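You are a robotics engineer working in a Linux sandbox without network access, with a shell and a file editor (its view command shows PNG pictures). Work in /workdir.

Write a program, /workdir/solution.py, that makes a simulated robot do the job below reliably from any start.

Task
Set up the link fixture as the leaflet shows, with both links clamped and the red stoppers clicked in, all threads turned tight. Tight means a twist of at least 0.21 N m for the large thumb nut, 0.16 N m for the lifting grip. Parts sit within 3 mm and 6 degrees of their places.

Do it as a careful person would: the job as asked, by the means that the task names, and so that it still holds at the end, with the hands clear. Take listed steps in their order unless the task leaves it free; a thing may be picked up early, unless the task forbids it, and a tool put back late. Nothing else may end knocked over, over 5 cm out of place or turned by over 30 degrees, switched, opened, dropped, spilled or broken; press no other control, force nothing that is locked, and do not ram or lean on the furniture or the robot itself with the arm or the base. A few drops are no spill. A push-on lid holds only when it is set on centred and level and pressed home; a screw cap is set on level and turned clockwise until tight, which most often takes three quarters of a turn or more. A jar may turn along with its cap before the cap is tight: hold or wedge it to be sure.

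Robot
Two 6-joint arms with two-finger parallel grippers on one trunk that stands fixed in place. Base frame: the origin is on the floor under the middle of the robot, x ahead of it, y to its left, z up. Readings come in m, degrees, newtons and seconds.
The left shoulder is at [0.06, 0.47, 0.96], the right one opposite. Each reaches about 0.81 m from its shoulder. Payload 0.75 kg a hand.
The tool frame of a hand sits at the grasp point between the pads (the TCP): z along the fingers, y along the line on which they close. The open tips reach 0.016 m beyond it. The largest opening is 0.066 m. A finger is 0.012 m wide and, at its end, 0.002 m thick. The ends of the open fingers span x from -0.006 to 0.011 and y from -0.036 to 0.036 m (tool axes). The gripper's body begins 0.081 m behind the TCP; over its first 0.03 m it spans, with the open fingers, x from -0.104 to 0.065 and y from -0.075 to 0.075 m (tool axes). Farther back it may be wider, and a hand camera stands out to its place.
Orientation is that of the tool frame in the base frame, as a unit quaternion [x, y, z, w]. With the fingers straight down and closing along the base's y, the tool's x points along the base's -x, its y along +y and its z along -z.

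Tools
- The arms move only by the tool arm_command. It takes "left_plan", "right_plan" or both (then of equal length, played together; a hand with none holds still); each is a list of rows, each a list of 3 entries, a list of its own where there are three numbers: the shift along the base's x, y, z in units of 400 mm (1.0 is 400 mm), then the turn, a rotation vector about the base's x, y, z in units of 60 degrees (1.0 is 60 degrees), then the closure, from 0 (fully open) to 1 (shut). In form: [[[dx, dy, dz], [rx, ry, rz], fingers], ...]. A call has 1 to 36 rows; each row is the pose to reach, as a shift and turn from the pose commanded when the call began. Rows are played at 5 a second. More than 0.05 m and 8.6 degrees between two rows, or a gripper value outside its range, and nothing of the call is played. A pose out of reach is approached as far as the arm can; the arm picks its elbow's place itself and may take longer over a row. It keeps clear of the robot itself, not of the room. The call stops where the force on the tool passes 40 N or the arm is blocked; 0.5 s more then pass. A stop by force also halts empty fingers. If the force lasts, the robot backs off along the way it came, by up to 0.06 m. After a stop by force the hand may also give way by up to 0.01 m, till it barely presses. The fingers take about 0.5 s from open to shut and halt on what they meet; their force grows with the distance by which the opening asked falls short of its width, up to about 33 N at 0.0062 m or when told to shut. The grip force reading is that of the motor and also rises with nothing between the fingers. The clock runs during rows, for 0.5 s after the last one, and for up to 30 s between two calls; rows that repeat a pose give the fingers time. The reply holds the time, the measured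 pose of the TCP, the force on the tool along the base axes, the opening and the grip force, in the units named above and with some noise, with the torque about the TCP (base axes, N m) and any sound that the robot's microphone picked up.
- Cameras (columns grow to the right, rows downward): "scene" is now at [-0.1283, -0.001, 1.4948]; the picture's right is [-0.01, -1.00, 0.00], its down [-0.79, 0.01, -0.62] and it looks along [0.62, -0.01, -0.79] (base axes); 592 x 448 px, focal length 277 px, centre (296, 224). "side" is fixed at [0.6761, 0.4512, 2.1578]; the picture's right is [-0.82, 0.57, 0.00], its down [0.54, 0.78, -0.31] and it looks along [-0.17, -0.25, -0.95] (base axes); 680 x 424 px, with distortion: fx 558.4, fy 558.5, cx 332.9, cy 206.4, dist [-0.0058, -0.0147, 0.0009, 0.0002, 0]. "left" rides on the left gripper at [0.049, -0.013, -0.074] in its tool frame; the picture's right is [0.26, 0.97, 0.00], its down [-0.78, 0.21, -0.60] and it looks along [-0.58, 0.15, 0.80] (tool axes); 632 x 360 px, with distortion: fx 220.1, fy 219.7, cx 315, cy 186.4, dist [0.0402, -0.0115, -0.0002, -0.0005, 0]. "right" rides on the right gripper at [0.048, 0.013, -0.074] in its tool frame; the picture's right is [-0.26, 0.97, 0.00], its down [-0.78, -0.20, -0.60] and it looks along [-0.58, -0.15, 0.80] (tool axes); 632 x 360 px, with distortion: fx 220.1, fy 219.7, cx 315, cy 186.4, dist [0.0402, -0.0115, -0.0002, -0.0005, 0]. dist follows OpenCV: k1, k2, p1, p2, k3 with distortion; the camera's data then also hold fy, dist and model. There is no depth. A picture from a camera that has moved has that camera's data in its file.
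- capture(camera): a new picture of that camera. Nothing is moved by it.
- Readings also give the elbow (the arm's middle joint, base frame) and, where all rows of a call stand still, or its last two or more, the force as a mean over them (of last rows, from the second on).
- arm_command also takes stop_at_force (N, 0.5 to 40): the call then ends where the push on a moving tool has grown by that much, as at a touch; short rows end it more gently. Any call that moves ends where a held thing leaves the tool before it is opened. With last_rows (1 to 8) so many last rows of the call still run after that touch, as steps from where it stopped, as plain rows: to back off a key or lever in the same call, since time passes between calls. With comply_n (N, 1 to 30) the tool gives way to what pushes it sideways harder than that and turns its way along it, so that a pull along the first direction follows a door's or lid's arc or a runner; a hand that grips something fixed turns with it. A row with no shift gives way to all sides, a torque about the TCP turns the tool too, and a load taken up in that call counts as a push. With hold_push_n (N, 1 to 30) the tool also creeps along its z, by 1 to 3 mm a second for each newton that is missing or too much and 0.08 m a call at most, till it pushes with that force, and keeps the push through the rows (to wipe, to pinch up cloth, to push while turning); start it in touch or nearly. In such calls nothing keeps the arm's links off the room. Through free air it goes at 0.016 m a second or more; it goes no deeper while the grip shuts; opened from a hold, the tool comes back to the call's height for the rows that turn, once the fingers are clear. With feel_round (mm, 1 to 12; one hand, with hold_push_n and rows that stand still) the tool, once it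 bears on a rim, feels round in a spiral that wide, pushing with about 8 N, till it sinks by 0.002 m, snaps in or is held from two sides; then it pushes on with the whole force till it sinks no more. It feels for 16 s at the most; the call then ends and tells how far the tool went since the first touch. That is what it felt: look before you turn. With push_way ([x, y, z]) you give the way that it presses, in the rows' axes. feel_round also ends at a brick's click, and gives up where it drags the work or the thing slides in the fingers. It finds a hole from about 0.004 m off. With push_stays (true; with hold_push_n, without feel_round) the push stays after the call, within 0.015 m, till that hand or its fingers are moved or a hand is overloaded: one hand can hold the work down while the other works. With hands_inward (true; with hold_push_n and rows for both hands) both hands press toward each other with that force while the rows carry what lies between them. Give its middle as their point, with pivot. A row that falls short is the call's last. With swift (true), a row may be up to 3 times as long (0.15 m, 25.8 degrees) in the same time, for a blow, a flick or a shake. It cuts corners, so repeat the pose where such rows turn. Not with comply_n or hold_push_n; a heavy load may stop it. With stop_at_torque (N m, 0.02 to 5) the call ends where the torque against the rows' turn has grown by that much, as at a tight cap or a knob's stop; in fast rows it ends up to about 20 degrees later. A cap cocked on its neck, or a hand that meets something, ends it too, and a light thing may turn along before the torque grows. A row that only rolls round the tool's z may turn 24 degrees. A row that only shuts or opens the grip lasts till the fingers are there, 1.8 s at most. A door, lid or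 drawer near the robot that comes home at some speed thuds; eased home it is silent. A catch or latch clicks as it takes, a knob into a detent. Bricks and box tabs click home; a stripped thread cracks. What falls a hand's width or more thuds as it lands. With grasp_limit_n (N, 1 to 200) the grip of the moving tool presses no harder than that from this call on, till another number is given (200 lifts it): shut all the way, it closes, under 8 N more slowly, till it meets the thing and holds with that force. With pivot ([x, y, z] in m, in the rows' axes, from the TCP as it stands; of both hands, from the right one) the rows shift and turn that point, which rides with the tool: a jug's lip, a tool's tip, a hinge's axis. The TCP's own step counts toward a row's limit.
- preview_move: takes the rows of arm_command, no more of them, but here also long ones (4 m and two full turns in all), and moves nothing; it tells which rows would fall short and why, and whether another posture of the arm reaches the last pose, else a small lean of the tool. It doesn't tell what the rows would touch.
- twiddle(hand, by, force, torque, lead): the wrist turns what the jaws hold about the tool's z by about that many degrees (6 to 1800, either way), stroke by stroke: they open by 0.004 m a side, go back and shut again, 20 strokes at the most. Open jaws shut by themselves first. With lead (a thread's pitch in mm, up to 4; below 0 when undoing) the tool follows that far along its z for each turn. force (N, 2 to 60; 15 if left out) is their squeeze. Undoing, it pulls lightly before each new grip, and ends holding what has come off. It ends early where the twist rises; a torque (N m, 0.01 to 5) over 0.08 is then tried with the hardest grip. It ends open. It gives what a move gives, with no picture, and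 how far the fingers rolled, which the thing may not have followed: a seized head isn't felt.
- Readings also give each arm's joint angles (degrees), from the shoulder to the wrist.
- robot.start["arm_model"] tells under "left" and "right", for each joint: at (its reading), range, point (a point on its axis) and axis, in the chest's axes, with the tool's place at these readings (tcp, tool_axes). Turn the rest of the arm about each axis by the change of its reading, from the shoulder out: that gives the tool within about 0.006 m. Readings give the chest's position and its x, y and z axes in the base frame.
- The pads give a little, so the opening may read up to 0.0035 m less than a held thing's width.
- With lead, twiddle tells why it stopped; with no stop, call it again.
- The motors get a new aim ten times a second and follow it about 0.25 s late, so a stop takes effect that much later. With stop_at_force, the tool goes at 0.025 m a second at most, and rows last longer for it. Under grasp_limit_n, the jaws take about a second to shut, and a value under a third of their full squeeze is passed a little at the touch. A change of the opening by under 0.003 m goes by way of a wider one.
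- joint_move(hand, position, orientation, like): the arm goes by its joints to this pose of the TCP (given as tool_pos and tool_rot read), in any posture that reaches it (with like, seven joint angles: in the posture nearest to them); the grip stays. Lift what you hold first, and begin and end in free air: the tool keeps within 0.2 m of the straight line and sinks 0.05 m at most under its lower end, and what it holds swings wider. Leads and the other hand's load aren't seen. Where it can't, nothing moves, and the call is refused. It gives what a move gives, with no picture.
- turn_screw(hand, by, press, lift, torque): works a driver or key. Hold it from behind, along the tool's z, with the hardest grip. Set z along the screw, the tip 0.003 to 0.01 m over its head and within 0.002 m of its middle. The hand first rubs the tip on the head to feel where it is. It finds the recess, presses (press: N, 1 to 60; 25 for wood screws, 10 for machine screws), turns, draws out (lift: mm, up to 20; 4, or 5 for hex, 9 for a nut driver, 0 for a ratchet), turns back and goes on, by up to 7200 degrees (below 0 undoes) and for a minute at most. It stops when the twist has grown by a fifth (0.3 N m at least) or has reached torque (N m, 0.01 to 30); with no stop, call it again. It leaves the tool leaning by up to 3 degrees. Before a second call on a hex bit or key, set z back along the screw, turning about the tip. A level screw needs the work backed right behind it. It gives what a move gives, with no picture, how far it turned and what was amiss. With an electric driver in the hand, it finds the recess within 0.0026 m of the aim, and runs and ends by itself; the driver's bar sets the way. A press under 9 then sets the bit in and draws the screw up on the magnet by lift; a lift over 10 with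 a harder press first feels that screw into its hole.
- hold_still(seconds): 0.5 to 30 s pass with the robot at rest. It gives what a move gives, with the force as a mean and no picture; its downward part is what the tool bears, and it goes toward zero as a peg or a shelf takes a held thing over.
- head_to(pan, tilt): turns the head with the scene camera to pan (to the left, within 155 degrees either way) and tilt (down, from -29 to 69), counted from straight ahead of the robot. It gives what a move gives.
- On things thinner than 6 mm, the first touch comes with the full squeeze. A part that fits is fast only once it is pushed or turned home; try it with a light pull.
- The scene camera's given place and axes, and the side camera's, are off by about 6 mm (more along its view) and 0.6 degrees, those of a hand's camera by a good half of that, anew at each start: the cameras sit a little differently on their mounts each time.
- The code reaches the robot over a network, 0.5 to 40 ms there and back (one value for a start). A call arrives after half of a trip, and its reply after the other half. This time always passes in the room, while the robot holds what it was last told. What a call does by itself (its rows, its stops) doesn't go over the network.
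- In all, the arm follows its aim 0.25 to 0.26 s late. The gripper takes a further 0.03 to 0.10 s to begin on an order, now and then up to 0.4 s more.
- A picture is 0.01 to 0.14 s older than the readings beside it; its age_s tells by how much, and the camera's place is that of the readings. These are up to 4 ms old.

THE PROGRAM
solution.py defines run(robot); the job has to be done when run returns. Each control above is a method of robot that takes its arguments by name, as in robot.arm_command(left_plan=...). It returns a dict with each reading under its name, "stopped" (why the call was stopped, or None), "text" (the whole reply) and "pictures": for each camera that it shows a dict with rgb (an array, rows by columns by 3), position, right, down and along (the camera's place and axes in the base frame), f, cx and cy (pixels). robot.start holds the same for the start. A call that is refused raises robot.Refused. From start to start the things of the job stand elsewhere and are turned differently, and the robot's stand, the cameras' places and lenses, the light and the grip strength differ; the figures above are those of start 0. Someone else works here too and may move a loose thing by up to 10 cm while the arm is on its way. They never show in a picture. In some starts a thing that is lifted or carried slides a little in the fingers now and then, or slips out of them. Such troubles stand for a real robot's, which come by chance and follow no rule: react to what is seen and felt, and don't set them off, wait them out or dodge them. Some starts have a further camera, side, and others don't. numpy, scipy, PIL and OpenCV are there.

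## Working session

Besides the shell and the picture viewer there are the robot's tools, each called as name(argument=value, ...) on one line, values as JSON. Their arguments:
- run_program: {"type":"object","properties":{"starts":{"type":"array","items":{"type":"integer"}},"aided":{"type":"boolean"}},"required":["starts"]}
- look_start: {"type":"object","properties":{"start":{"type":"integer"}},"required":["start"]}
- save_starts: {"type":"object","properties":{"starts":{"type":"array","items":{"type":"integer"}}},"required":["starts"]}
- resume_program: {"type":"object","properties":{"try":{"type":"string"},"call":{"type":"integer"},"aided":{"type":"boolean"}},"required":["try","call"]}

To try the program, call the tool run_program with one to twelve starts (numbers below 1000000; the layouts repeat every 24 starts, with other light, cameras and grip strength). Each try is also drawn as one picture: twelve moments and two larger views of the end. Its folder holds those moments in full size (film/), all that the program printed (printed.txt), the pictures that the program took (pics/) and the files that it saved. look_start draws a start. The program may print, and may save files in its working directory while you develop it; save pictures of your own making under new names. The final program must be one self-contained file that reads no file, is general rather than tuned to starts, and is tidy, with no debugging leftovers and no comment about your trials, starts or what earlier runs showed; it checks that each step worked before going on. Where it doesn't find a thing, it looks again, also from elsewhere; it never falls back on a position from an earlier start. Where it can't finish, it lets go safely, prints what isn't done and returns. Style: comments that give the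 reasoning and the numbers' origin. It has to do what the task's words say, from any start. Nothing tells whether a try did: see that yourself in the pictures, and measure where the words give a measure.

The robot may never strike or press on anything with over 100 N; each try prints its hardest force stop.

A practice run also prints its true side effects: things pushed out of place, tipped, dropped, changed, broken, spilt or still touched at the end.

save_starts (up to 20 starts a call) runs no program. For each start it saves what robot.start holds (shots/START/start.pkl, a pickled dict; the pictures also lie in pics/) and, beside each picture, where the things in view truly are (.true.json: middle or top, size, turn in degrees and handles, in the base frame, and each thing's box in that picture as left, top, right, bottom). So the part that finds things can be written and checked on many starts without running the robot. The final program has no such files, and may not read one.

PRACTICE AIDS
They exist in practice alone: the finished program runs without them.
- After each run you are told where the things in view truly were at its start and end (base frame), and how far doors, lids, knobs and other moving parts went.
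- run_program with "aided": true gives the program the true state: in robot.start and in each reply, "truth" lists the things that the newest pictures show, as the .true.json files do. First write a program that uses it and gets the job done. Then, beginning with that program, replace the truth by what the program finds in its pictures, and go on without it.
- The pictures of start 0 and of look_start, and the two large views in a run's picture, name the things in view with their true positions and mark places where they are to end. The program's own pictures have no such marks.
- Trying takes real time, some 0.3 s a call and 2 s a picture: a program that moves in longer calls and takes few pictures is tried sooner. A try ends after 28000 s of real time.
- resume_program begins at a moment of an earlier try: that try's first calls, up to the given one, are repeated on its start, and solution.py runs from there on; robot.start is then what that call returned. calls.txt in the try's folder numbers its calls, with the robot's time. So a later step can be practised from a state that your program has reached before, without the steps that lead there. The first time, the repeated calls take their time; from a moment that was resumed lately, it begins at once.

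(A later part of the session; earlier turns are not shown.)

```bash
cd /workdir/src; cat j_bench.py m_job.py
```

```text
# ----------------------------------------------------------------------------
# The bench: what is where, and the looks that keep this up to date.
# ----------------------------------------------------------------------------

# Where each hand looks from, as (heading, radius, height, lean, yaw) from the left shoulder;
# mirrored for the right. Together they show each place on the table from three sides or more.
SURVEY = [(2, 360, -10, -10, 0), (-28, 370, -10, -5, 0), (-56, 420, -10, 0, 0),
          (-58, 540, -10, 5, 20), (-42, 560, -10, 10, 0), (-22, 530, -10, 5, 0),
          (0, 510, -10, 0, 0), (2, 470, -10, 0, -70), (-14, 540, -10, 0, -105),
          (-38, 540, -20, 0, -105), (-60, 560, -10, 10, 70), (-25, 450, -10, 5, 75)]
PARKED = (0, 320, 30, 0, 0)
TABLE_BOUNDS = (220, -620), (880, 760)  # what the hands can reach and see of it
NEARBY = 150.0  # a moved part is within 100 mm of where it was


def post(arm, heading, radius, height, lean, yaw):
    return (arm.base @ turn(z=heading * arm.outward) @ shift(radius, 0, height)
            @ turn(z=yaw * arm.outward) @ turn(y=180 - lean))


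def largest_patch(mask):
    count, labels = cv2.connectedComponents(np.uint8(mask))
    return labels == 1 + np.argmax(np.bincount(labels.ravel(), minlength=max(count, 2))[1:])


def square(side):
    return np.ones((round(side / CELL) // 2 * 2 + 1,) * 2)


class Bench:
    def __init__(self, robot):
        self.robot = robot
        self.arms = [Arm(robot, side) for side in ("left", "right")]
        self.things, self.refuted = [], []
        self.plate, self.plate_lost = None, False
        self.table_edge = None
        self.working = None  # the arm that is out over the table
        self.hold = None

    @property
    def loose(self):
        return [thing for thing in self.things if thing.kind in PARTS and not thing.seat]

    @property
    def missing(self):
        kinds = [thing.kind for thing in self.things]
        return [kind for kind in PARTS for _ in range(kind.count - kinds.count(kind))]

    def part_in(self, seat):
        return next((thing for thing in self.things if thing.seat is seat), None)

    def others(self, thing):
        return [other for other in self.things if other is not thing]

    def blockers(self, thing):
        return [(other.shape, other.pose) for other in self.others(thing)]

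    def engage(self, arm):
        """Only one arm is out over the table at a time; the other waits before its shoulder."""
        if self.working not in (None, arm):
            self.working.travel(post(self.working, *PARKED))
        self.working = arm

    def look_from(self, arm, poses):
        self.engage(arm)
        views = []
        for pose in poses:
            arm.travel(arm.aloft(pose), gap=WIDEST)
            views.append(arm.look())
        return views

    def find_plate(self):
        self.engage(None)
        for pan, tilt in ((0, 50), (15, 42), (-15, 42)):
            self.robot.head_to(pan=pan, tilt=tilt)
            pose = spot_plate(View(self.robot.capture(camera="scene")["pictures"]["scene"]))
            if pose is not None:
                return pose
        raise Trouble("the fixture plate wasn't seen")

    def survey(self):
        """Calibrate both arms on the plate, and find all that is on the table."""
        for arm in self.arms:
            arm.sync()
            arm.travel(post(arm, *PARKED), gap=WIDEST)
        self.plate = Thing(FIXTURE, self.find_plate())
        views = []
        for arm in self.arms:
            # Low, leaning looks at the plate add the postures in which the work is done.
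            over = raised(self.plate.pose @ shift(-40, 70 * arm.outward), 95)
            heading = bearing((over - arm.base)[:2, 3])
            close = [over @ turn(z=heading + yaw) @ turn(y=180 - lean)
                     for yaw, lean in ((35, 30), (0, 12), (-35, 30))]
            own = self.look_from(arm, [post(arm, *place) for place in SURVEY] + close)
            arm.find_mount(own[:3])
            arm.table_tones = table_tones(own[:len(SURVEY)])
            if calibrate_on_plate(arm, own, self.plate.pose) < 3:
                raise Trouble(f"the {arm.side} hand's camera didn't make out the plate")
            views += own
        self.inspect_strangers(self.chart(views))

    def chart(self, views):
        """Make out the table, the leaflet and all loose things from the survey's views."""
        votes = Votes(views, *TABLE_BOUNDS, TABLE)
        green = votes.shares[0, ..., GREEN] > 0.5
        self.table_edge = cv2.convexHull(np.float32(votes.places[largest_patch(green)]))
        on_table = self.on_table(votes.places, 10)
        behind = votes.places[..., 0] > self.plate.middle[0] + PLATE_SIZE[0] / 2 + 35
        bulky = cv2.morphologyEx(np.uint8(on_table & behind & ~green), cv2.MORPH_OPEN, square(40))
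        self.things = [self.plate]
        if bulky.any():
            # The leaflet is 250 mm high and leans back by more than 50 mm.
            foot = cv2.boxPoints(cv2.minAreaRect(np.float32(votes.places[largest_patch(bulky)])))
            self.fence("leaflet", (-1, 0), [(x + lean, y, TABLE + z) for x, y in foot
                                            for lean, z in ((0, 0), (50, 260))])
        # A wall may stand a hand's breadth beside the table.
        self.fence("wall", (0, -1),
                   box(1200, 200, 0, 1500) + (600, self.table_edge[..., 1].max() + 120, 0))
        wanted = [kind for kind in PARTS for _ in range(kind.count) if kind is not WASHER]
        for thing in find_things(views, [(votes, on_table & (bulky == 0))],
                                 [RACK, FULL_STAND, *wanted], self.things):
            if thing.kind is FULL_STAND:
                self.things += [Thing(WASHER, thing.pose @ peg) for peg in STAND_PEGS]
                thing = Thing(STAND, thing.pose)
            self.things.append(thing)
        return votes

    def look_round(self, place):
        """Close views of a place from three sides."""
        arm = min(self.arms, key=lambda arm: np.linalg.norm(place - arm.base[:2, 3]))
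        poses = []
        for yaw in bearing(place - arm.base[:2, 3]) + np.array([-55, 0, 55]):
            choices = np.array([shift(*place, TABLE) @ turn(z=yaw) @ turn(y=-lean - 15)
                                @ shift(z=135) @ turn(y=195) for lean in (15, 0, 30, -15)])
            poses.append(choices[np.argmax(np.isfinite(strain(arm, choices)))])
        return self.look_from(arm, poses)

    def hiding_places(self):
        """Parts as they would be in or over the empty seats, or on the stand."""
        return [Thing(seat.kind, raised(self.plate.pose @ seat.pose, height))
                for seat in SEATS if not self.part_in(seat)
                for height in np.arange(0, seat.entry + 2, 3)] + [
                Thing(WASHER, thing.pose @ peg)
                for thing in self.things if thing.kind is STAND for peg in STAND_PEGS]

    def inspect(self, place, doubtful=()):
        """Bring the chart up to date round a place: things may have been moved or toppled."""
        views = self.look_round(place)

        def near(things):
            return [thing for thing in things if np.linalg.norm(thing.middle[:2] - place) < NEARBY]

        self.things = [thing for thing in self.things if thing not in doubtful]
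        for thing in near(self.loose):
            showing = best_views(views, thing, self.blockers(thing))
            if len(showing) > 1 and fit_resting(thing, showing, self.blockers(thing)).match < 0.25:
                say("gone", thing.kind.name, thing.middle)  #DBG
                self.things.remove(thing)
        table = Votes(views, place - NEARBY, place + NEARBY, TABLE)
        floors = [(table, self.on_table(table.places, 0))]
        for thing in self.things:
            if thing.kind in (FIXTURE, RACK, STAND):
                top = apply(thing.pose, thing.shape.pieces[0])[:, 2].max()
                floors.append((Votes(views, place - NEARBY, place + NEARBY, top),
                               thing.gaps(table.places, top - 1) < 0))
        guesses = [Thing(thing.kind, thing.pose) for thing in doubtful] + self.hiding_places()
        say("inspect", place, [kind.name for kind in self.missing]); before = len(self.things)  #DBG
        self.things += find_things(views, floors, self.missing, self.things, near(guesses),
                                   self.refuted)
        for thing in self.things[before:]: snap("found", views[-1], [(thing, thing.pose)], thing.kind.name, thing.middle, angle_between(thing.pose[:3, 2], UP), bearing(thing.pose[:3, 0]), thing.merit)  #DBG
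        for thing, seat in product(self.loose, SEATS):
            if seat.holds(thing, self.plate.pose):
                thing.seat = seat

    def inspect_strangers(self, votes):
        """Look closely at the largest patches that no known thing explains, while any is missing."""
        strange = votes.shares[1][..., [GREEN, BLUE]].sum(-1) < 0.5
        for thing in self.things:
            for height in (2, 10, 20, 40):
                strange &= thing.gaps(votes.places, TABLE + height) > 8
        strange &= self.on_table(votes.places, 4)
        for _ in range(6):
            if self.missing and strange.any():
                patch = largest_patch(strange)
                self.inspect(np.median(votes.places[patch], axis=0))
                strange &= ~patch

    def search(self):
        """Look for the missing parts all over the table, then on the plate and the rack."""
        views = [view for arm in self.arms
                 for view in self.look_from(arm, [post(arm, *place) for place in SURVEY])]
        self.inspect_strangers(Votes(views, *TABLE_BOUNDS, TABLE))
        for thing in self.things[:]:
            if self.missing and thing.kind in (FIXTURE, RACK):
                self.inspect(thing.middle[:2])

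    def confirm(self, thing, views):
        """Update a resting thing's pose from new views, the last of which must show it there."""
        blockers = self.blockers(thing)
        fit = fit_resting(thing, views, blockers)
        for offset in ring(7, 0, count=6) if fit.match < 0.5 else ():
            other = fit_resting(Thing(thing.kind, shift(*offset) @ thing.pose), views, blockers)
            fit = other if other.match > fit.match + 0.05 else fit
        last = fit_resting(Thing(thing.kind, fit.pose), views[-1:], blockers)
        snap("refit", views[-1], [(thing, fit.pose)], fit.match, last.match, (fit.pose - thing.pose)[:3, 3])  #DBG
        if min(fit.match, last.match) < 0.27:
            self.refuted.append(Thing(thing.kind, thing.pose))
            raise Trouble(f"the {thing.kind.name} isn't where it should be")
        thing.pose = fit.pose

    def plate_in(self, view):
        """The plate's pose as this view shows it: what is left of the arm's errors cancels."""
        frame, blockers = shift(*view.tool[:3, 3]), self.blockers(self.plate)
        fit = Fit(PLATE, [view], self.plate.pose, frame, (1, 1, 0.7, 0.15, 0.15, 0.2), blockers)
        if fit.match < 0.7 or np.linalg.norm(fit.step[:2]) > 1.5:
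            # The plate is loose: some 10 N from the side move it. But its long edges match
            # anywhere along themselves, so a farther move needs a clearly better match.
            moved = [Fit(PLATE, [view], self.plate.pose, frame, (8, 8, 0.7, 0.15, 0.15, 3),
                         blockers, shift(*offset) @ self.plate.pose, (8, 6, 4, 3, 2, 1.4, 1, 0.8))
                     for offset in product((0, -7, 7), repeat=2)]
            fit = max(fit, *moved, key=lambda fit: fit.match - 0.012 * np.linalg.norm(fit.step[:2]))
            if fit.match > 0.4 and np.linalg.norm(fit.step[:2]) > 1.5:
                say("NOTE plate", fit.match, fit.step[[0, 1, 5]])  #DBG
                self.move_plate(shift(*fit.pose[:2, 3], PLATE_TOP)
                                @ turn(z=bearing(fit.pose[:3, 0])))
        snap("plate", view, [(self.plate, fit.pose)] + ([(self.hold.thing, self.hold.thing.pose)] if self.hold else []), fit.match, fit.step[:3])  #DBG
        self.plate_lost = fit.match < 0.3
        if self.plate_lost:
            raise Trouble("the plate isn't where it should be")
        return fit.pose

    def move_plate(self, pose):
        change = pose @ inverse(self.plate.pose)
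        for thing in self.things:
            if thing.seat or thing is self.plate:
                thing.pose = change @ thing.pose

    def fence(self, name, away, corners):
        self.things.append(Thing(Kind(name, 1, Shape([corners], spacing=100), PALE, 1), np.eye(4)))
        for arm in self.arms:
            arm.fences.append((self.things[-1], away))

    def on_table(self, places, margin):
        sides = ConvexHull(self.table_edge[:, 0]).equations
        return np.max(places @ sides[:, :2].T + sides[:, 2], axis=-1) < -margin

    def free_spots(self, thing, count=6, apart=80):
        """Some roomy places on the table where a part can wait, those between the arms first."""
        places = np.mgrid[300:680:10.0, -480:560:10.0].reshape(2, -1).T
        places = places[self.on_table(places, thing.shape.radius + 20)]
        room = np.min([other.gaps(places, z)
                       for other in self.others(thing) for z in (TABLE + 6, TABLE + 18)], axis=0)
        farthest = np.max([np.linalg.norm(places - arm.base[:2, 3], axis=1) for arm in self.arms],
                          axis=0)
        room -= thing.shape.radius
        liking = np.where(room > 8, np.minimum(room, 45) - 0.15 * farthest, -np.inf)
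        spots = []
        while len(spots) < count and liking.max(initial=-np.inf) > -np.inf:
            spots.append(places[liking.argmax()])
            liking[np.linalg.norm(places - spots[-1], axis=1) < apart] = -np.inf
        return spots

    def plan(self, thing, goal, obstacles, tows=3):
        """The cost and the handlings of a part's way to the goal; a hard way is sought longer."""
        tow = (tows and pick_cost(self.arms, thing, obstacles) > 3
               and plan_tow(self.arms, thing, obstacles))
        if tow:
            cost, chain = self.plan(Thing(thing.kind, tow[1].pose), goal, obstacles, tows - 1)
            if chain:
                return cost + 2 * GRASP_COST, tow + chain
        spots = self.free_spots(thing)
        cost, chain = plan_way(self.arms, thing, goal, spots, obstacles)
        if cost < 9:
            return cost, chain
        return plan_way(self.arms, thing, goal, spots + self.free_spots(thing, 24, 35), obstacles)

    def moves_aside(self, thing):
        """The places to which a part can be moved, each with the first grasp of its way."""
        for spot in self.free_spots(thing, 12):
            moved = Thing(thing.kind, shift(*spot) @ thing.on_table())
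            _, chain = plan_way(self.arms, thing, moved.pose, [], self.others(thing))
            if chain:
                yield moved, (thing, *chain[:2], False)

    def first_step(self, parts, goal):
        """The next part to take so that one of these gets to the goal, or None.

        With it come its pick, its put, and whether that is the goal.
        """
        _, chain, part = min(((*self.plan(part, goal, self.others(part)), part) for part in parts),
                             key=lambda plan: plan[0])
        say("==", part.kind.name, _, [(h.grasp.arm.side, float(h.grasp.lean) if h.grasp.width else "tow") for h in (chain or [])[::2]], part.middle)  #DBG
        if chain:
            return part, *chain[:2], len(chain) == 2
        # Another loose part may stand in the way; then that is moved first.
        nearest = sorted(self.loose, key=lambda other: np.linalg.norm(other.middle - part.middle))
        for other in nearest[1:6]:
            rest = [thing for thing in self.others(part) if thing is not other]
            for moved, step in self.moves_aside(other) if self.plan(part, goal, rest)[1] else ():
                if self.plan(part, goal, [*rest, moved])[1]:
                    say("NOTE aside", other.kind.name, other.middle, moved.middle)  #DBG
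                    return step
        return None

    def hemmed_in(self, seat):
        """The parts behind a seat that would be hard to take once it is filled."""
        mounted = Thing(seat.kind, self.plate.pose @ seat.pose)
        for part in self.loose:
            x, y, _ = apply(inverse(self.plate.pose), part.middle)
            if x > 0 and abs(y) < PLATE_SIZE[1] / 2 + 20:
                now, later = (pick_cost(self.arms, part, self.others(part) + more)
                              for more in ([], [mounted]))
                if later > min(now + 1.5, 20):
                    yield part

    def next_grasp(self, seat):
        """The part to take next for a seat, its pick and its put, and whether that is the seat."""
        for part in self.hemmed_in(seat):
            for spot in self.free_spots(part, 1):
                step = self.first_step([part], shift(*spot, TABLE) @ part.kind.rests[0])
                say("NOTE early", bool(step))  #DBG
                if step:
                    return *step[:3], False
        parts = [part for part in self.loose if part.kind is seat.kind]
        step = parts and self.first_step(parts, raised(self.plate.pose @ seat.pose, seat.let_go))
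        if not step:
            raise Trouble(f"no {seat.kind.name} was {'within reach' if parts else 'found'}")
        return step


# ----------------------------------------------------------------------------
# The job.
# ----------------------------------------------------------------------------

def free_hand(bench):
    """After a trouble: put down what is still held, open the fingers and lift the hand."""
    for attempt in range(5):
        arm, hold = bench.working, bench.hold
        try:
            if hold and arm.gap > 2 and attempt < 3:
                # Where the way was blocked, the load may be too much for the arm this far out.
                arm.move(arm.drawn_in(raised(arm.pose, 10), 40 * attempt))
                hold.put_aside()
            elif hold and arm.gap > 2:
                hold.set_down_here()
            arm.load, bench.hold = np.zeros((0, 3)), None
            gap = min(arm.gap + OPEN_BY[1], WIDEST) if arm.closure == 1 else None
            arm.travel(arm.aloft(raised(arm.pose, 10)), gap=gap)
            return arm.sync()
        except Trouble:
            say("NOTE free_hand again")  #DBG
            continue
    raise Trouble(f"the {arm.side} hand didn't come free")


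def handle(bench, thing, pick, put, seat):
    """One grasp: into the seat if one is given, else to a place on the way."""
    if not pick.grasp.width:
        return tow(bench, thing, pick.grasp, put.pose)
    hold = pick_up(bench, thing, pick, put.pose)
    if seat:
        return mount(hold, seat)
    hold.set_down(put.pose)
    bench.confirm(thing, [hold.arm.look()])


def recover(bench, thing):
    """Free the hand, and find out where the part is now."""
    dropped = bench.hold and bench.working.gap < 2
    place = bench.working.pose[:2, 3]
    bench.working.shunned.append(bench.working.pose)
    free_hand(bench)
    if bench.plate_lost:
        bench.move_plate(bench.find_plate())
    bench.inspect(place if dropped else thing.middle[:2], [thing])
    if thing.kind in bench.missing:
        bench.search()


def fill(bench, seat):
    """Get a part into this seat, one grasp at a time; each is planned from what is then known."""
    reason = "the part didn't get there"
    for arm in bench.arms:
        arm.heard, arm.shunned = "", []
    for _ in range(12):
        if seat.kind in bench.missing and not any(part.kind is seat.kind for part in bench.loose):
            bench.search()
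        checkpoint(bench)  #DBG
        thing = bench.part_in(seat)
        if not thing:
            thing, pick, put, last = bench.next_grasp(seat)
        try:
            if not thing.seat:
                handle(bench, thing, pick, put, last and seat)
            if thing.seat:
                return fasten(bench, thing)
        except Trouble as trouble:
            say("TROUBLE", str(trouble)[:75])  #DBG
            reason = str(trouble)
            recover(bench, thing)
    raise Trouble(reason)


def run(robot):
    bench, to_do = Bench(robot), list(SEATS)
    try:
        bench.survey()
        while to_do:
            fill(bench, to_do[0])
            to_do.pop(0)
        print("The fixture is set up.")
    except (Trouble, robot.Refused) as trouble:
        print(f"Stopped, because {trouble}. Not done:", *(seat.name for seat in to_do), sep="\n  ")
    try:
        if bench.working:
            free_hand(bench)
            bench.engage(None)
    except (Trouble, robot.Refused) as trouble:
        print(f"A hand isn't clear of the table: {trouble}")
```

```bash
cd /workdir/src; cat k_hold.py l_mount.py
```

```text
# ----------------------------------------------------------------------------
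# Picking a part up, holding it and putting it down.
# ----------------------------------------------------------------------------

def lookout(arm, tool):
    """A pose aloft from which the camera sees the place of this grasp."""
    rise = (arm.aloft(tool) - tool)[2, 3]
    return arm.aloft(shift(*-0.8 * rise * tool[:2, 2]) @ tool)


def opening(width, tool, obstacles):
    """The widest useful opening that keeps the fingers off their neighbours."""
    gaps = [min(width + extra, WIDEST) for extra in OPEN_BY]
    return next((gap for gap in gaps if clearance(raised(tool, 2), gap, obstacles) > 4), gaps[-1])


def straddle(bench, thing, grasp):
    """Bring the open fingers round a part, with a look from afar and one from 10 mm."""
    arm = grasp.arm
    views = bench.look_from(arm, [lookout(arm, thing.pose @ grasp.tool)])
    bench.confirm(thing, views)
    tool = thing.pose @ grasp.tool
    gap = opening(grasp.width, tool, bench.others(thing)) if grasp.width else 0
    arm.travel(*arm.way_down(tool, 10), gap=gap)
    for _ in range(3):
        bench.confirm(thing, [*views, arm.look()])
        tool = thing.pose @ grasp.tool
        arm.descend(shift(*(tool - arm.aim)[:3, 3]) @ arm.aim)
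        if np.abs((arm.pose - tool)[:3, 3]).max() < 2.5:
            return
        say("NOTE again", (arm.pose - tool)[:3, 3])  #DBG
        arm.come_again(tool, 10)
    raise Trouble(f"the fingers didn't get round the {thing.kind.name}")


def pick_up(bench, thing, pick, goal):
    grasp, arm = pick.grasp, pick.grasp.arm
    thing.pose = pick.pose
    straddle(bench, thing, grasp)
    arm.set_gap(0)
    say("closed", arm.gap, grasp.width, step_of(inverse(arm.pose) @ thing.pose @ grasp.tool)[:3])  #DBG
    if not -5 < arm.gap - grasp.width < 2:
        raise Trouble(f"the fingers didn't close on the {thing.kind.name}")
    bench.hold = Hold(bench, thing, grasp, goal)
    arm.move(raised(arm.pose, HOVER))
    return bench.hold


def tow(bench, thing, grasp, goal):
    """Slide a far part over the table, with the corner of the shut fingertips in its hole."""
    arm, hole = grasp.arm, apply(grasp.tool, FINGER_TIP[0])
    straddle(bench, thing, grasp)
    arm.descend(raised(arm.aim, -6), free=False)
    say("NOTE tow in", apply(arm.pose, FINGER_TIP[0]) - apply(thing.pose, hole), arm.force)  #DBG
    move = (apply(goal, hole) - apply(thing.pose, hole))[:2]
    arm.follow(line(arm.pose, shift(*move) @ arm.pose, 6), push=4)
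    say("NOTE towed", move, apply(arm.pose, FINGER_TIP[0]) - apply(goal, hole), arm.force, goal[:2, 3], bearing(thing.pose[:3, 0]), bearing(goal[:3, 0]))  #DBG
    arm.move(raised(arm.pose, HOVER))
    thing.pose = goal
    bench.inspect(thing.middle[:2], [thing])


class Hold:
    """A part in a hand, on its way to the pose goal; inside is its pose in the tool frame."""

    def __init__(self, bench, thing, grasp, goal):
        self.bench, self.thing, self.arm, self.goal = bench, thing, grasp.arm, goal
        self.width, self.slid = grasp.width, False
        # The pads centre and square the part; only offsets along them survive the squeeze.
        pad = shift(*thing.kind.pad)
        offset = step_of(inverse(self.arm.pose @ pad) @ thing.pose @ grasp.tool @ pad)
        self.inside = pad @ motion(offset * (1, 0, 1, 0, 1, 0)) @ inverse(grasp.tool @ pad)
        view = self.arm.look()
        self.adopt(view, self.fit(view, self.inside, (1.5, 0.3, 0.3, 0.7, 0.7, 0.7)))
        self.grasped = self.inside

    @property
    def pose(self):
        return self.arm.pose @ self.inside

    def tool_for(self, pose):
        return pose @ inverse(self.inside)

    def height_over(self, pose):
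        return (self.pose - pose)[2, 3]

    def lower(self, pose, height, **options):
        """Go on down toward a pose. The hand isn't turned: that would reverse some joints."""
        tool = shift(*(pose - self.pose + self.arm.pose - self.arm.aim)[:3, 3]) @ self.arm.aim
        self.arm.descend(self.arm.over(tool, height), **options)

    def fit(self, view, inside, sigma, slide=np.zeros(6)):
        """Fit the held part; sigma and slide count along the pads, across them and upward."""
        frame = shift(*apply(view.tool, self.thing.kind.pad)) @ turn(z=bearing(view.tool[:3, 1]) - 90)
        guess = frame @ motion(slide) @ inverse(frame) @ view.tool @ inside
        fit = Fit(self.thing.shape, [view], guess, frame, sigma, self.bench.blockers(self.thing))
        fit.merit = fit.match - 0.01 * np.linalg.norm((fit.step + slide) * (1.5, 3, 0.3, 1, 1, 1))
        return fit

    def adopt(self, view, fit):
        snap("held", view, [(self.thing, fit.pose)], fit.match, step_of(inverse(view.tool @ shift(*PAD)) @ fit.pose @ inverse(self.inside) @ shift(*PAD)), self.arm.gap)  #DBG
        self.thing.pose = fit.pose
        self.inside = inverse(view.tool) @ fit.pose
        self.arm.load = apply(self.inside, self.thing.shape.corners)

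    def check(self, view):
        """See that the part is still held, and whether it has slid or tipped in the fingers."""
        if self.arm.gap < 2:
            raise Trouble(f"the {self.thing.kind.name} slipped out of the fingers")
        firm = self.fit(view, self.grasped, (0.8, 0.3, 0.3, 0.7, 1, 0.7))
        slid = max((self.fit(view, self.grasped, (1.2, 0.4, 2, 2, 4, 2), (0, 0, rise, 0, tip, 0))
                    for rise, tip in product(range(-15, 4, 3), (-9, 0, 9))),
                   key=lambda fit: fit.merit)
        if slid.merit > firm.merit + 0.1:
            say("SLID", firm.match, slid.match)  #DBG
            self.adopt(view, slid)
            self.grasped, self.slid = self.inside, True
        else:
            self.adopt(view, firm)

    def check_resting(self, view, pose):
        """One picture can't tell nearer from higher; resting at the height of pose settles it."""
        slide = (0, 0, -np.clip(self.height_over(pose), -3, 8), 0, 0, 0)
        fit = self.fit(view, self.inside, (2.5, 0.5, 0.3, 2, 3, 1), slide)
        if fit.match > self.fit(view, self.inside, (0.8, 0.3, 0.3, 0.7, 1, 0.7)).match - 0.05:
            say("NOTE resting", slide[2])  #DBG
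            self.adopt(view, fit)
            self.grasped = self.inside

    def release(self):
        """Let go and lift the hand off."""
        arm = self.arm
        arm.relax()
        self.thing.pose = self.pose
        arm.load, self.bench.hold = np.zeros((0, 3)), None
        arm.set_gap(opening(self.width, arm.pose, self.bench.others(self.thing)))
        arm.move(raised(arm.pose, HOVER))

    def set_down(self, pose):
        arm = self.arm
        arm.travel(*arm.way_down(self.tool_for(pose), 20))
        self.check(arm.look())
        if self.slid:
            arm.come_again(self.tool_for(pose), 14)
        self.lower(pose, 6)
        self.lower(pose, -4.5 if self.slid else -2)
        self.release()
        self.thing.pose = pose

    def set_down_here(self):
        """The last resort: lower the part till the arm no longer follows, and let go."""
        arm = self.arm
        arm.move(arm.pose)
        while (arm.pose - arm.aim)[2, 3] < 6 and arm.aim[2, 3] > TABLE:
            arm.descend(raised(arm.aim, -5), free=False)
        self.release()

    def put_aside(self):
        """Set the part down on the free spot where that is easiest."""
        resting = Thing(self.thing.kind, self.goal).on_table()
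        poses = np.concatenate([shift(*spot) @ hinge(2, range(0, 360, 15)) @ resting
                                for spot in self.bench.free_spots(self.thing)])
        costs = strain(self.arm, self.tool_for(poses), self.thing.kind)
        for k in np.flatnonzero(np.isfinite(costs)):
            costs[k] += min(50, crowding(clearance(
                raised(self.tool_for(poses[k]), 6), self.width + OPEN_BY[-1],
                self.bench.others(self.thing))))
        self.set_down(poses[costs.argmin()])


# ----------------------------------------------------------------------------
# Fitting a held part to its seat, clicking it in, and turning it tight.
# ----------------------------------------------------------------------------

PITCH = 1.25  # of the M8 studs, in mm a turn
TIGHT = {NUT: 0.21, GRIP: 0.16}  # N m, from the task
JOINT_DRAG = 0.1  # N m; the twist that the joints' friction shows in a free stroke
STROKE_STEP = 8  # degrees a row, just under the robot's limit
# Where a part is tried, in mm along and across the pads. Chamfers catch it within 1.5 mm, and
# along the pads, which is along the camera's sight, its place is least certain.
PROBES = [(0, 0), (0, 0), (1.5, 0), (-1.5, 0), (0, 0), (3, 0), (-3, 0), (0, 1.2), (0, -1.2),
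          (4.5, 0), (-4.5, 0)]


def insert(hold, seat, place):
    """Lower the part into its hole or onto its pegs; a miss is lifted and aimed anew."""
    bench, arm = hold.bench, hold.arm
    mouth = raised(place, seat.entry)
    # 18 mm leave room for a part that has slid down in the fingers on the way.
    arm.travel(*arm.way_down(hold.tool_for(bench.plate.pose @ mouth), 18))
    for attempt, probe in enumerate(PROBES):
        view = arm.look()
        hold.check(view)
        plate = bench.plate_in(view)
        astray = apply(turn(z=bearing(view.tool[:3, 1]) - 90), (*probe, 0))
        # Bearing down drags the hand outward, so the aim is short.
        aim = arm.drawn_in(shift(*astray) @ plate @ mouth, 0.8)
        if attempt % 2 or np.linalg.norm(rotation_vector(inverse(aim) @ hold.pose)) < 3.5:
            hold.lower(aim, 6)
            hold.lower(aim, -6.5, stride=3)
            say("probe", hold.height_over(aim))  #DBG
            if -3.5 < hold.height_over(aim) < -0.6:  # caught on a chamfer
                arm.wiggle()
                say("wiggled", hold.height_over(aim))  #DBG
            if hold.height_over(aim) < -3 and sink(hold, seat, plate @ place):
                return
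            if hold.height_over(aim) > (-0.6 if hold.slid else 1.5):
                hold.check_resting(arm.look(), aim)
        arm.come_again(hold.tool_for(aim), 14)
    raise Trouble(f"the {seat.name} wouldn't go in")


def sink(hold, seat, home):
    """Lower a part that has entered; tells whether it is deep enough to be let go."""
    arm = hold.arm
    if seat.entry - seat.let_go > 5:
        arm.descend(raised(arm.aim, seat.let_go - 3 - (arm.aim @ hold.inside - home)[2, 3]), free=False)
        say("lowered", hold.height_over(home))  #DBG
        if hold.height_over(home) > seat.let_go + 2:
            arm.wiggle()
            say("wiggled", hold.height_over(home))  #DBG
    # A shank that binds slides home once it is free, whereas pulling it out would drag the plate.
    # The strap meets the post's peg 9 mm over its seat.
    return hold.height_over(home) < (5 if seat.kind is STRAP else seat.entry - 3)


def mount(hold, seat):
    bench, thing = hold.bench, hold.thing
    place = raised(inverse(bench.plate.pose) @ hold.goal, -seat.let_go)
    insert(hold, seat, place)
    hold.release()
    thing.pose, thing.seat = bench.plate.pose @ place, seat
    check_seated(bench, hold.arm, thing)


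def check_seated(bench, arm, thing):
    """See that a part is in its seat; tells where that is, and how high the part is over it."""
    view = arm.look()
    plate = bench.plate_in(view)
    home = plate @ thing.seat.pose
    fit = max((Fit(thing.shape, [view], raised(home, height), home, (0.4, 0.4, 2, 1, 1, 1),
                   bench.blockers(thing)) for height in np.arange(0, thing.seat.entry + 2, 2.5)),
              key=lambda fit: fit.match)
    snap("seated", view, [(thing, fit.pose)], fit.match, step_of(inverse(home) @ fit.pose))  #DBG
    thing.pose = bench.plate.pose @ inverse(plate) @ fit.pose
    if fit.match < 0.3 or not thing.seat.holds(thing, bench.plate.pose):
        raise Trouble(f"the {thing.seat.name} isn't seated")
    return home, (fit.pose - home)[2, 3]


def sweep(grasp, place, obstacles):
    """The tool's poses, a row apart, along the longest clockwise turn with this grasp."""
    yaws = bearing(place - grasp.arm.base[:3, 3]) + STROKE_STEP * np.arange(9, -10, -1)
    tools = shift(*place) @ hinge(2, yaws) @ grasp.tool
    free = [np.isfinite(cost) and clearance(tool, grasp.width + OPEN_BY[0], obstacles) > 3
            for tool, cost in zip(tools, strain(grasp.arm, tools))]
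    return tools[largest_patch([free])[0]]


def best_sweep(bench, thing):
    """The grasp that can turn a seated part farthest, and its poses from the seat's place."""
    place = (bench.plate.pose @ thing.seat.pose)[:3, 3]
    grasps = [Grasp(arm, thing.kind, raised(thing.kind.grips[0], 6 * (thing.kind is STOPPER)), lean)
              for arm in bench.arms for lean in range(10, 51, 5)]
    grasp, way = max(((grasp, sweep(grasp, place, bench.others(thing))) for grasp in grasps),
                     key=lambda pair: len(pair[1]) * (1 - pair[0].lean / 100))
    if len(way) < 2:
        raise Trouble(f"no hand gets at the {thing.seat.name}")
    return grasp, shift(*-place) @ way


def snap_heard(bench):
    return any("snap" in arm.heard for arm in bench.arms)


def click_in(bench, arm, thing):
    """Press on the stopper's cap with the shut fingertips till it snaps home."""
    for push in (6, 12, 18):
        check_seated(bench, arm, thing)
        tool = shift(*np.r_[thing.middle[:2], thing.top] - apply(arm.pose, FINGER_TIP[0])) @ arm.pose
        arm.follow(arm.way_down(tool, 7), gap=0)
        arm.descend(raised(tool, -1.5))
        arm.follow([arm.pose], push=push, sinking=True)
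        say("pressed", (arm.pose - tool)[:3, 3], arm.force)  #DBG
        arm.move(raised(tool, HOVER))
        arm.set_gap(WIDEST / 2)
        if snap_heard(bench):
            return
    raise Trouble(f"the {thing.seat.name} didn't click in")


def spin(arm, way, torque):
    """Turn what the fingers hold along this way; tells whether it met this torque."""
    try:
        # The stop counts from the twist that closing the fingers has left in the wrist.
        arm.follow(way, stop_at_torque=torque + np.clip(-arm.twist, 0, 0.1))
    except Trouble as trouble:
        if "torque" not in str(trouble):
            raise
        return True
    say("stroke", apply(arm.pose, PAD) - apply(way[0], PAD), arm.force, arm.twist, arm.gap)  #DBG
    return arm.twist > torque + JOINT_DRAG


def tighten(arm, way, torque):
    """Turn on row by row till the twist is well over this torque; tells whether it got over it.

    A stop by torque won't do for this: it acts late, and then turns the part back again.
    """
    for pose in way:
        arm.follow([pose])
        say("snug", apply(arm.pose, PAD) - apply(way[0], PAD), arm.force, arm.twist)  #DBG
        if arm.twist > torque + 2 * JOINT_DRAG:
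            break
    return arm.twist > torque + JOINT_DRAG


def screw_down(bench, thing, grasp, way):
    """Turn a threaded part stroke by stroke, swinging the leaning hand round its stud.

    It is done once it has held against more than the torque asked and is seen to be home.
    """
    arm, gap, torque = grasp.arm, grasp.width + OPEN_BY[0], TIGHT[thing.kind]
    feed = PITCH * STROKE_STEP * (len(way) - 1) / 360
    stiff = tight = False
    # The longer thread takes six turns; the rest is for slip between the pads and the part.
    for count in range(round(11 * PITCH / feed)):
        if count % 4 == 0 or stiff:
            home, height = check_seated(bench, arm, thing)
        if tight and height < 1.5:
            return
        poses = shift(*home[:3, 3]) @ raised(way, max(height, 0))
        if count == 0 or stiff:
            arm.travel(*arm.way_down(poses[0], 8), gap=gap)
        arm.descend(poses[0])
        arm.set_gap(0)
        if abs(arm.gap - grasp.width) > 4:
            raise Trouble(f"the fingers didn't close on the {thing.seat.name}")
        if stiff:
            stiff = tight = tighten(arm, poses[1:], torque)
        else:
            stiff = spin(arm, poses[1:], torque)
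        height -= feed
        if stiff:
            arm.set_gap(gap)
            arm.move(raised(arm.pose, HOVER))
            arm.sync()
        else:
            arm.follow([raised(poses[-1], 14), *raised(poses[::3][::-1], 16),
                        arm.over(poses[0], 16), arm.over(poses[0], 8)], gap=gap, swift=True)
    raise Trouble(f"the {thing.seat.name} didn't get tight")


def fasten(bench, thing):
    """Click a seated part in or turn it tight, if it needs that."""
    if thing.kind in TIGHT or (thing.kind is STOPPER and not snap_heard(bench)):
        grasp, way = best_sweep(bench, thing)
        arm = grasp.arm
        say("sweep", arm.side, grasp.lean, len(way))  #DBG
        bench.engage(arm)
        arm.travel(raised(shift(*thing.pose[:3, 3]) @ way[len(way) // 2], HOVER), gap=WIDEST)
        if thing.kind is STOPPER:
            click_in(bench, arm, thing)
        else:
            screw_down(bench, thing, grasp, way)
```

```bash
cd /workdir/dev; cat harness.py exp12.py exp15.py pl.py pl2.py brief.py ed.py
```

```text
# ---- development harness
import os, pickle, io, time, base64, traceback
_N=[0]; _T=[0.0]; _OUT={}
def _f(name,mode):
    if name not in _OUT: _OUT[name]=open(name,mode)
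    return _OUT[name]
def _fmt(a):
    if isinstance(a,(float,np.floating)): return '%.2f'%a
    if isinstance(a,np.ndarray) or (isinstance(a,(list,tuple)) and a and isinstance(a[0],float)): return '['+' '.join('%.1f'%v if abs(v)>=0.95 else ('%.2f'%v).replace('0.','.') for v in np.ravel(a))+']'
    return str(a)
def say(*a):
    f=_f('say.txt','w'); f.write('%d %.0fs '%(_N[0],_T[0])+' '.join(map(_fmt,a))+'\n'); f.flush()
def _rec(d):
    f=_f('log.pkl','wb'); pickle.dump(d,f); f.flush()
def snap(tag,view,items,*a):
    say(tag,*a)
    _rec(dict(snap=tag,n=_N[0],side=view.arm.side,pose=view.pose,tool=view.tool,gap=view.arm.gap,items=[(t.kind.name,p) for t,p in items]))
def _named():
    return {**{'k'+k.name:k for k in PARTS+[FIXTURE,RACK,STAND]},**{'h'+k.name:k.shape for k in PARTS+[FIXTURE,RACK,STAND]},**{'s'+s.name:s for s in SEATS}}
def checkpoint(bench):
    ids={id(v):k for k,v in _named().items()}; ids[id(bench.robot)]='robot'
    with open('ck_%d.pkl'%_N[0],'wb') as f:
        p=pickle.Pickler(f); p.persistent_id=lambda o:ids.get(id(o)); p.dump(bench)
def restore(data,robot):
    u=pickle.Unpickler(io.BytesIO(data))
    class U(pickle.Unpickler):
        def persistent_load(s,k): return robot if k=='robot' else _named()[k]
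        def find_class(s,m,n): return globals()[n] if m=='soldev' else super().find_class(m,n)
    return U(io.BytesIO(data)).load()
import sys,types
_m=sys.modules['soldev']=types.ModuleType('soldev')
for _c in (Bench,Arm,Thing,Kind,Shape,Hold,Grasp): _c.__module__='soldev'; setattr(_m,_c.__name__,_c)
class Spy:
    def __init__(s,robot): s._r=robot; s.start=robot.start; s.Refused=robot.Refused; _rec(dict(n=0,name='start',r=s._lean(robot.start)))
    def _lean(s,r): return {**r,'pictures':{c:{k:v for k,v in p.items() if k!='rgb'} for c,p in (r.get('pictures') or {}).items()}}
    def __getattr__(s,name):
        def call(**kw):
            try: r=getattr(s._r,name)(**kw)
            except s.Refused as e: say('REFUSED',name,e); raise
            _N[0]+=1; _T[0]=r.get('time_s',_T[0]); _rec(dict(n=_N[0],name=name,kw=kw,r=s._lean(r)))
            extra=[l for l in r['text'].split('\n') if l and not l.startswith(('left','right','time_s','chest','head'))]
            if name!='capture' and (extra or r.get('stopped')): say('TEXT',r.get('stopped'),extra)
            return r
        return call
def begin(robot):
    robot=Spy(robot); say(os.getcwd())
    if RESUME:
        _N[0]=RESUME[0]; return restore(base64.b64decode(RESUME[1]),robot)
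    bench=Bench(robot); bench.hold=None; bench.survey()
    say('survey',len(bench.loose),[len(a.sightings) for a in bench.arms],bench.plate.pose[:3,3]); checkpoint(bench)
    return bench
def run(robot):
    t0=time.time(); bench=begin(robot)
    try:
        for seat in SEATS:
            if not any(t.seat is seat for t in bench.things):
                try: fill(bench,seat)
                except Trouble as e:
                    say('GAVEUP',e)
                    if bench.hold or seat.kind in (PIN,POST,LINK,STRAP,WASHER): break
    except Exception: say('CRASH',traceback.format_exc()[-600:])
    checkpoint(bench); say('end wall',time.time()-t0)
def run(robot):
    begin(robot)
# offline planner over cached benches: pl.py n n n
from lib import *
KINDS={k.name:k for k in PARTS+[FIXTURE,RACK,STAND]}
class R: pass
def bench(n):
    d=pickle.load(open(f'/workdir/dev/benches/{n}.pkl','rb')); r=R(); r.start=d['start']; b=Bench(r); b.table_edge=d['edge']
    for a,e in zip(b.arms,d['errors']): a.errors=e
    for name,pose,c in d['things']:
        if c is None: b.things.append(Thing(KINDS[name],pose))
        else: b.fence(name,(-1,0) if name=='leaflet' else (0,-1),c)
    b.plate=b.things[0]; return b
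if __name__=='__main__':
  for n in sys.argv[1:]:
    b=bench(n); t0=time.time(); print(n,b.plate.pose[:2,3].round(),round(bearing(b.plate.pose[:3,0])),end=': ')
    for seat in SEATS:
        out=[]
        for k in range(9):
            try: th,pick,put,last=b.next_grasp(seat)
            except Trouble as e: out+=[str(e)]*3; break
            out.append('%s %d,%d %s%d%s %.1f+%.1f'%(th.kind.name[-5:],*th.middle[:2],pick.grasp.arm.side[0],pick.grasp.lean,'T'*(not pick.grasp.width),pick.cost,put.cost)); th.pose=put.pose
            if pick.cost>3 or put.cost>3 or th.kind is not seat.kind: out+=['','']
            if last: th.seat=seat; th.pose=b.plate.pose@seat.pose; break
        if len(out)>2: print(' > '.join(o for o in dict.fromkeys(out) if o),end='; ',flush=True)
    print('(%.0fs)'%(time.time()-t0))
from pl import *
import lib
b=bench(sys.argv[1]); t0=time.time(); lib.say=lambda *a: print('   ',round(time.time()-t0),*a,flush=True) if time.time()-t1>4 else 0
for seat in SEATS:
    for k in range(9):
        t1=time.time(); th,pick,put,last=b.next_grasp(seat); m=th.middle[:2]; th.pose=put.pose
        if time.time()-t1>4 or th.kind is not seat.kind: print(seat.name[:22],'|',th.kind.name,m,th.middle[:2],round(bearing(th.pose[:3,0])),pick.grasp.width>0,round(time.time()-t1),flush=True)
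        if last: th.seat=seat; th.pose=b.plate.pose@seat.pose; break
import sys,re
# brief.py run [all] : one line per grasp; only troubled ones unless 'all'
for run in [a for a in sys.argv[1:] if a!='all']:
    print('#',run); blocks=[[]]
    for l in open(f'/workdir/runs/{run}/say.txt'):
        if ' == ' in l: blocks.append([])
        blocks[-1].append(l.rstrip())
    for b in blocks:
        out=[]; bad=False
        for l in b:
            w=l.split(' ',3)
            if len(w)<3 or not w[0].isdigit(): out.append(l[:150]); continue
            tag=w[2]; rest=w[3] if len(w)>3 else ''
            if tag=='==': out.append(w[0]+' '+re.sub(r" mm on the plate|at x |[(),']",'',rest))
            elif tag in('probe','lowered','wiggled'): out.append(tag[0]+rest[:-1]); bad|=sum(o[0]=='p' for o in out)>2
            elif tag in('TROUBLE','GAVEUP','CRASH','SLID','REFUSED','gone','inspect','found','NOTE'): out.append(f'|{w[0]} {tag} {rest[:90]}'); bad=True
            elif tag=='TEXT':
                m=re.search(r"heard[^']*",rest)
                if m: out.append('|'+w[0]+' '+m.group(0)[:30])
        if out and (bad or 'all' in sys.argv): print(' '.join(out))
def sub(f,a,b,n=1):
    p='/workdir/src/'+f.removesuffix('.py')+'.py'; s=open(p).read(); assert s.count(a)==n,(f,a,s.count(a)); open(p,'w').write(s.replace(a,b))
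def cut(f,a,z,b):
    p='/workdir/src/'+f.removesuffix('.py')+'.py'; s=open(p).read(); assert s.count(a)==1,(f,a,s.count(a)); i=s.index(a); j=s.index(z,i+1) if z else len(s); open(p,'w').write(s[:i]+b+s[j:])
```

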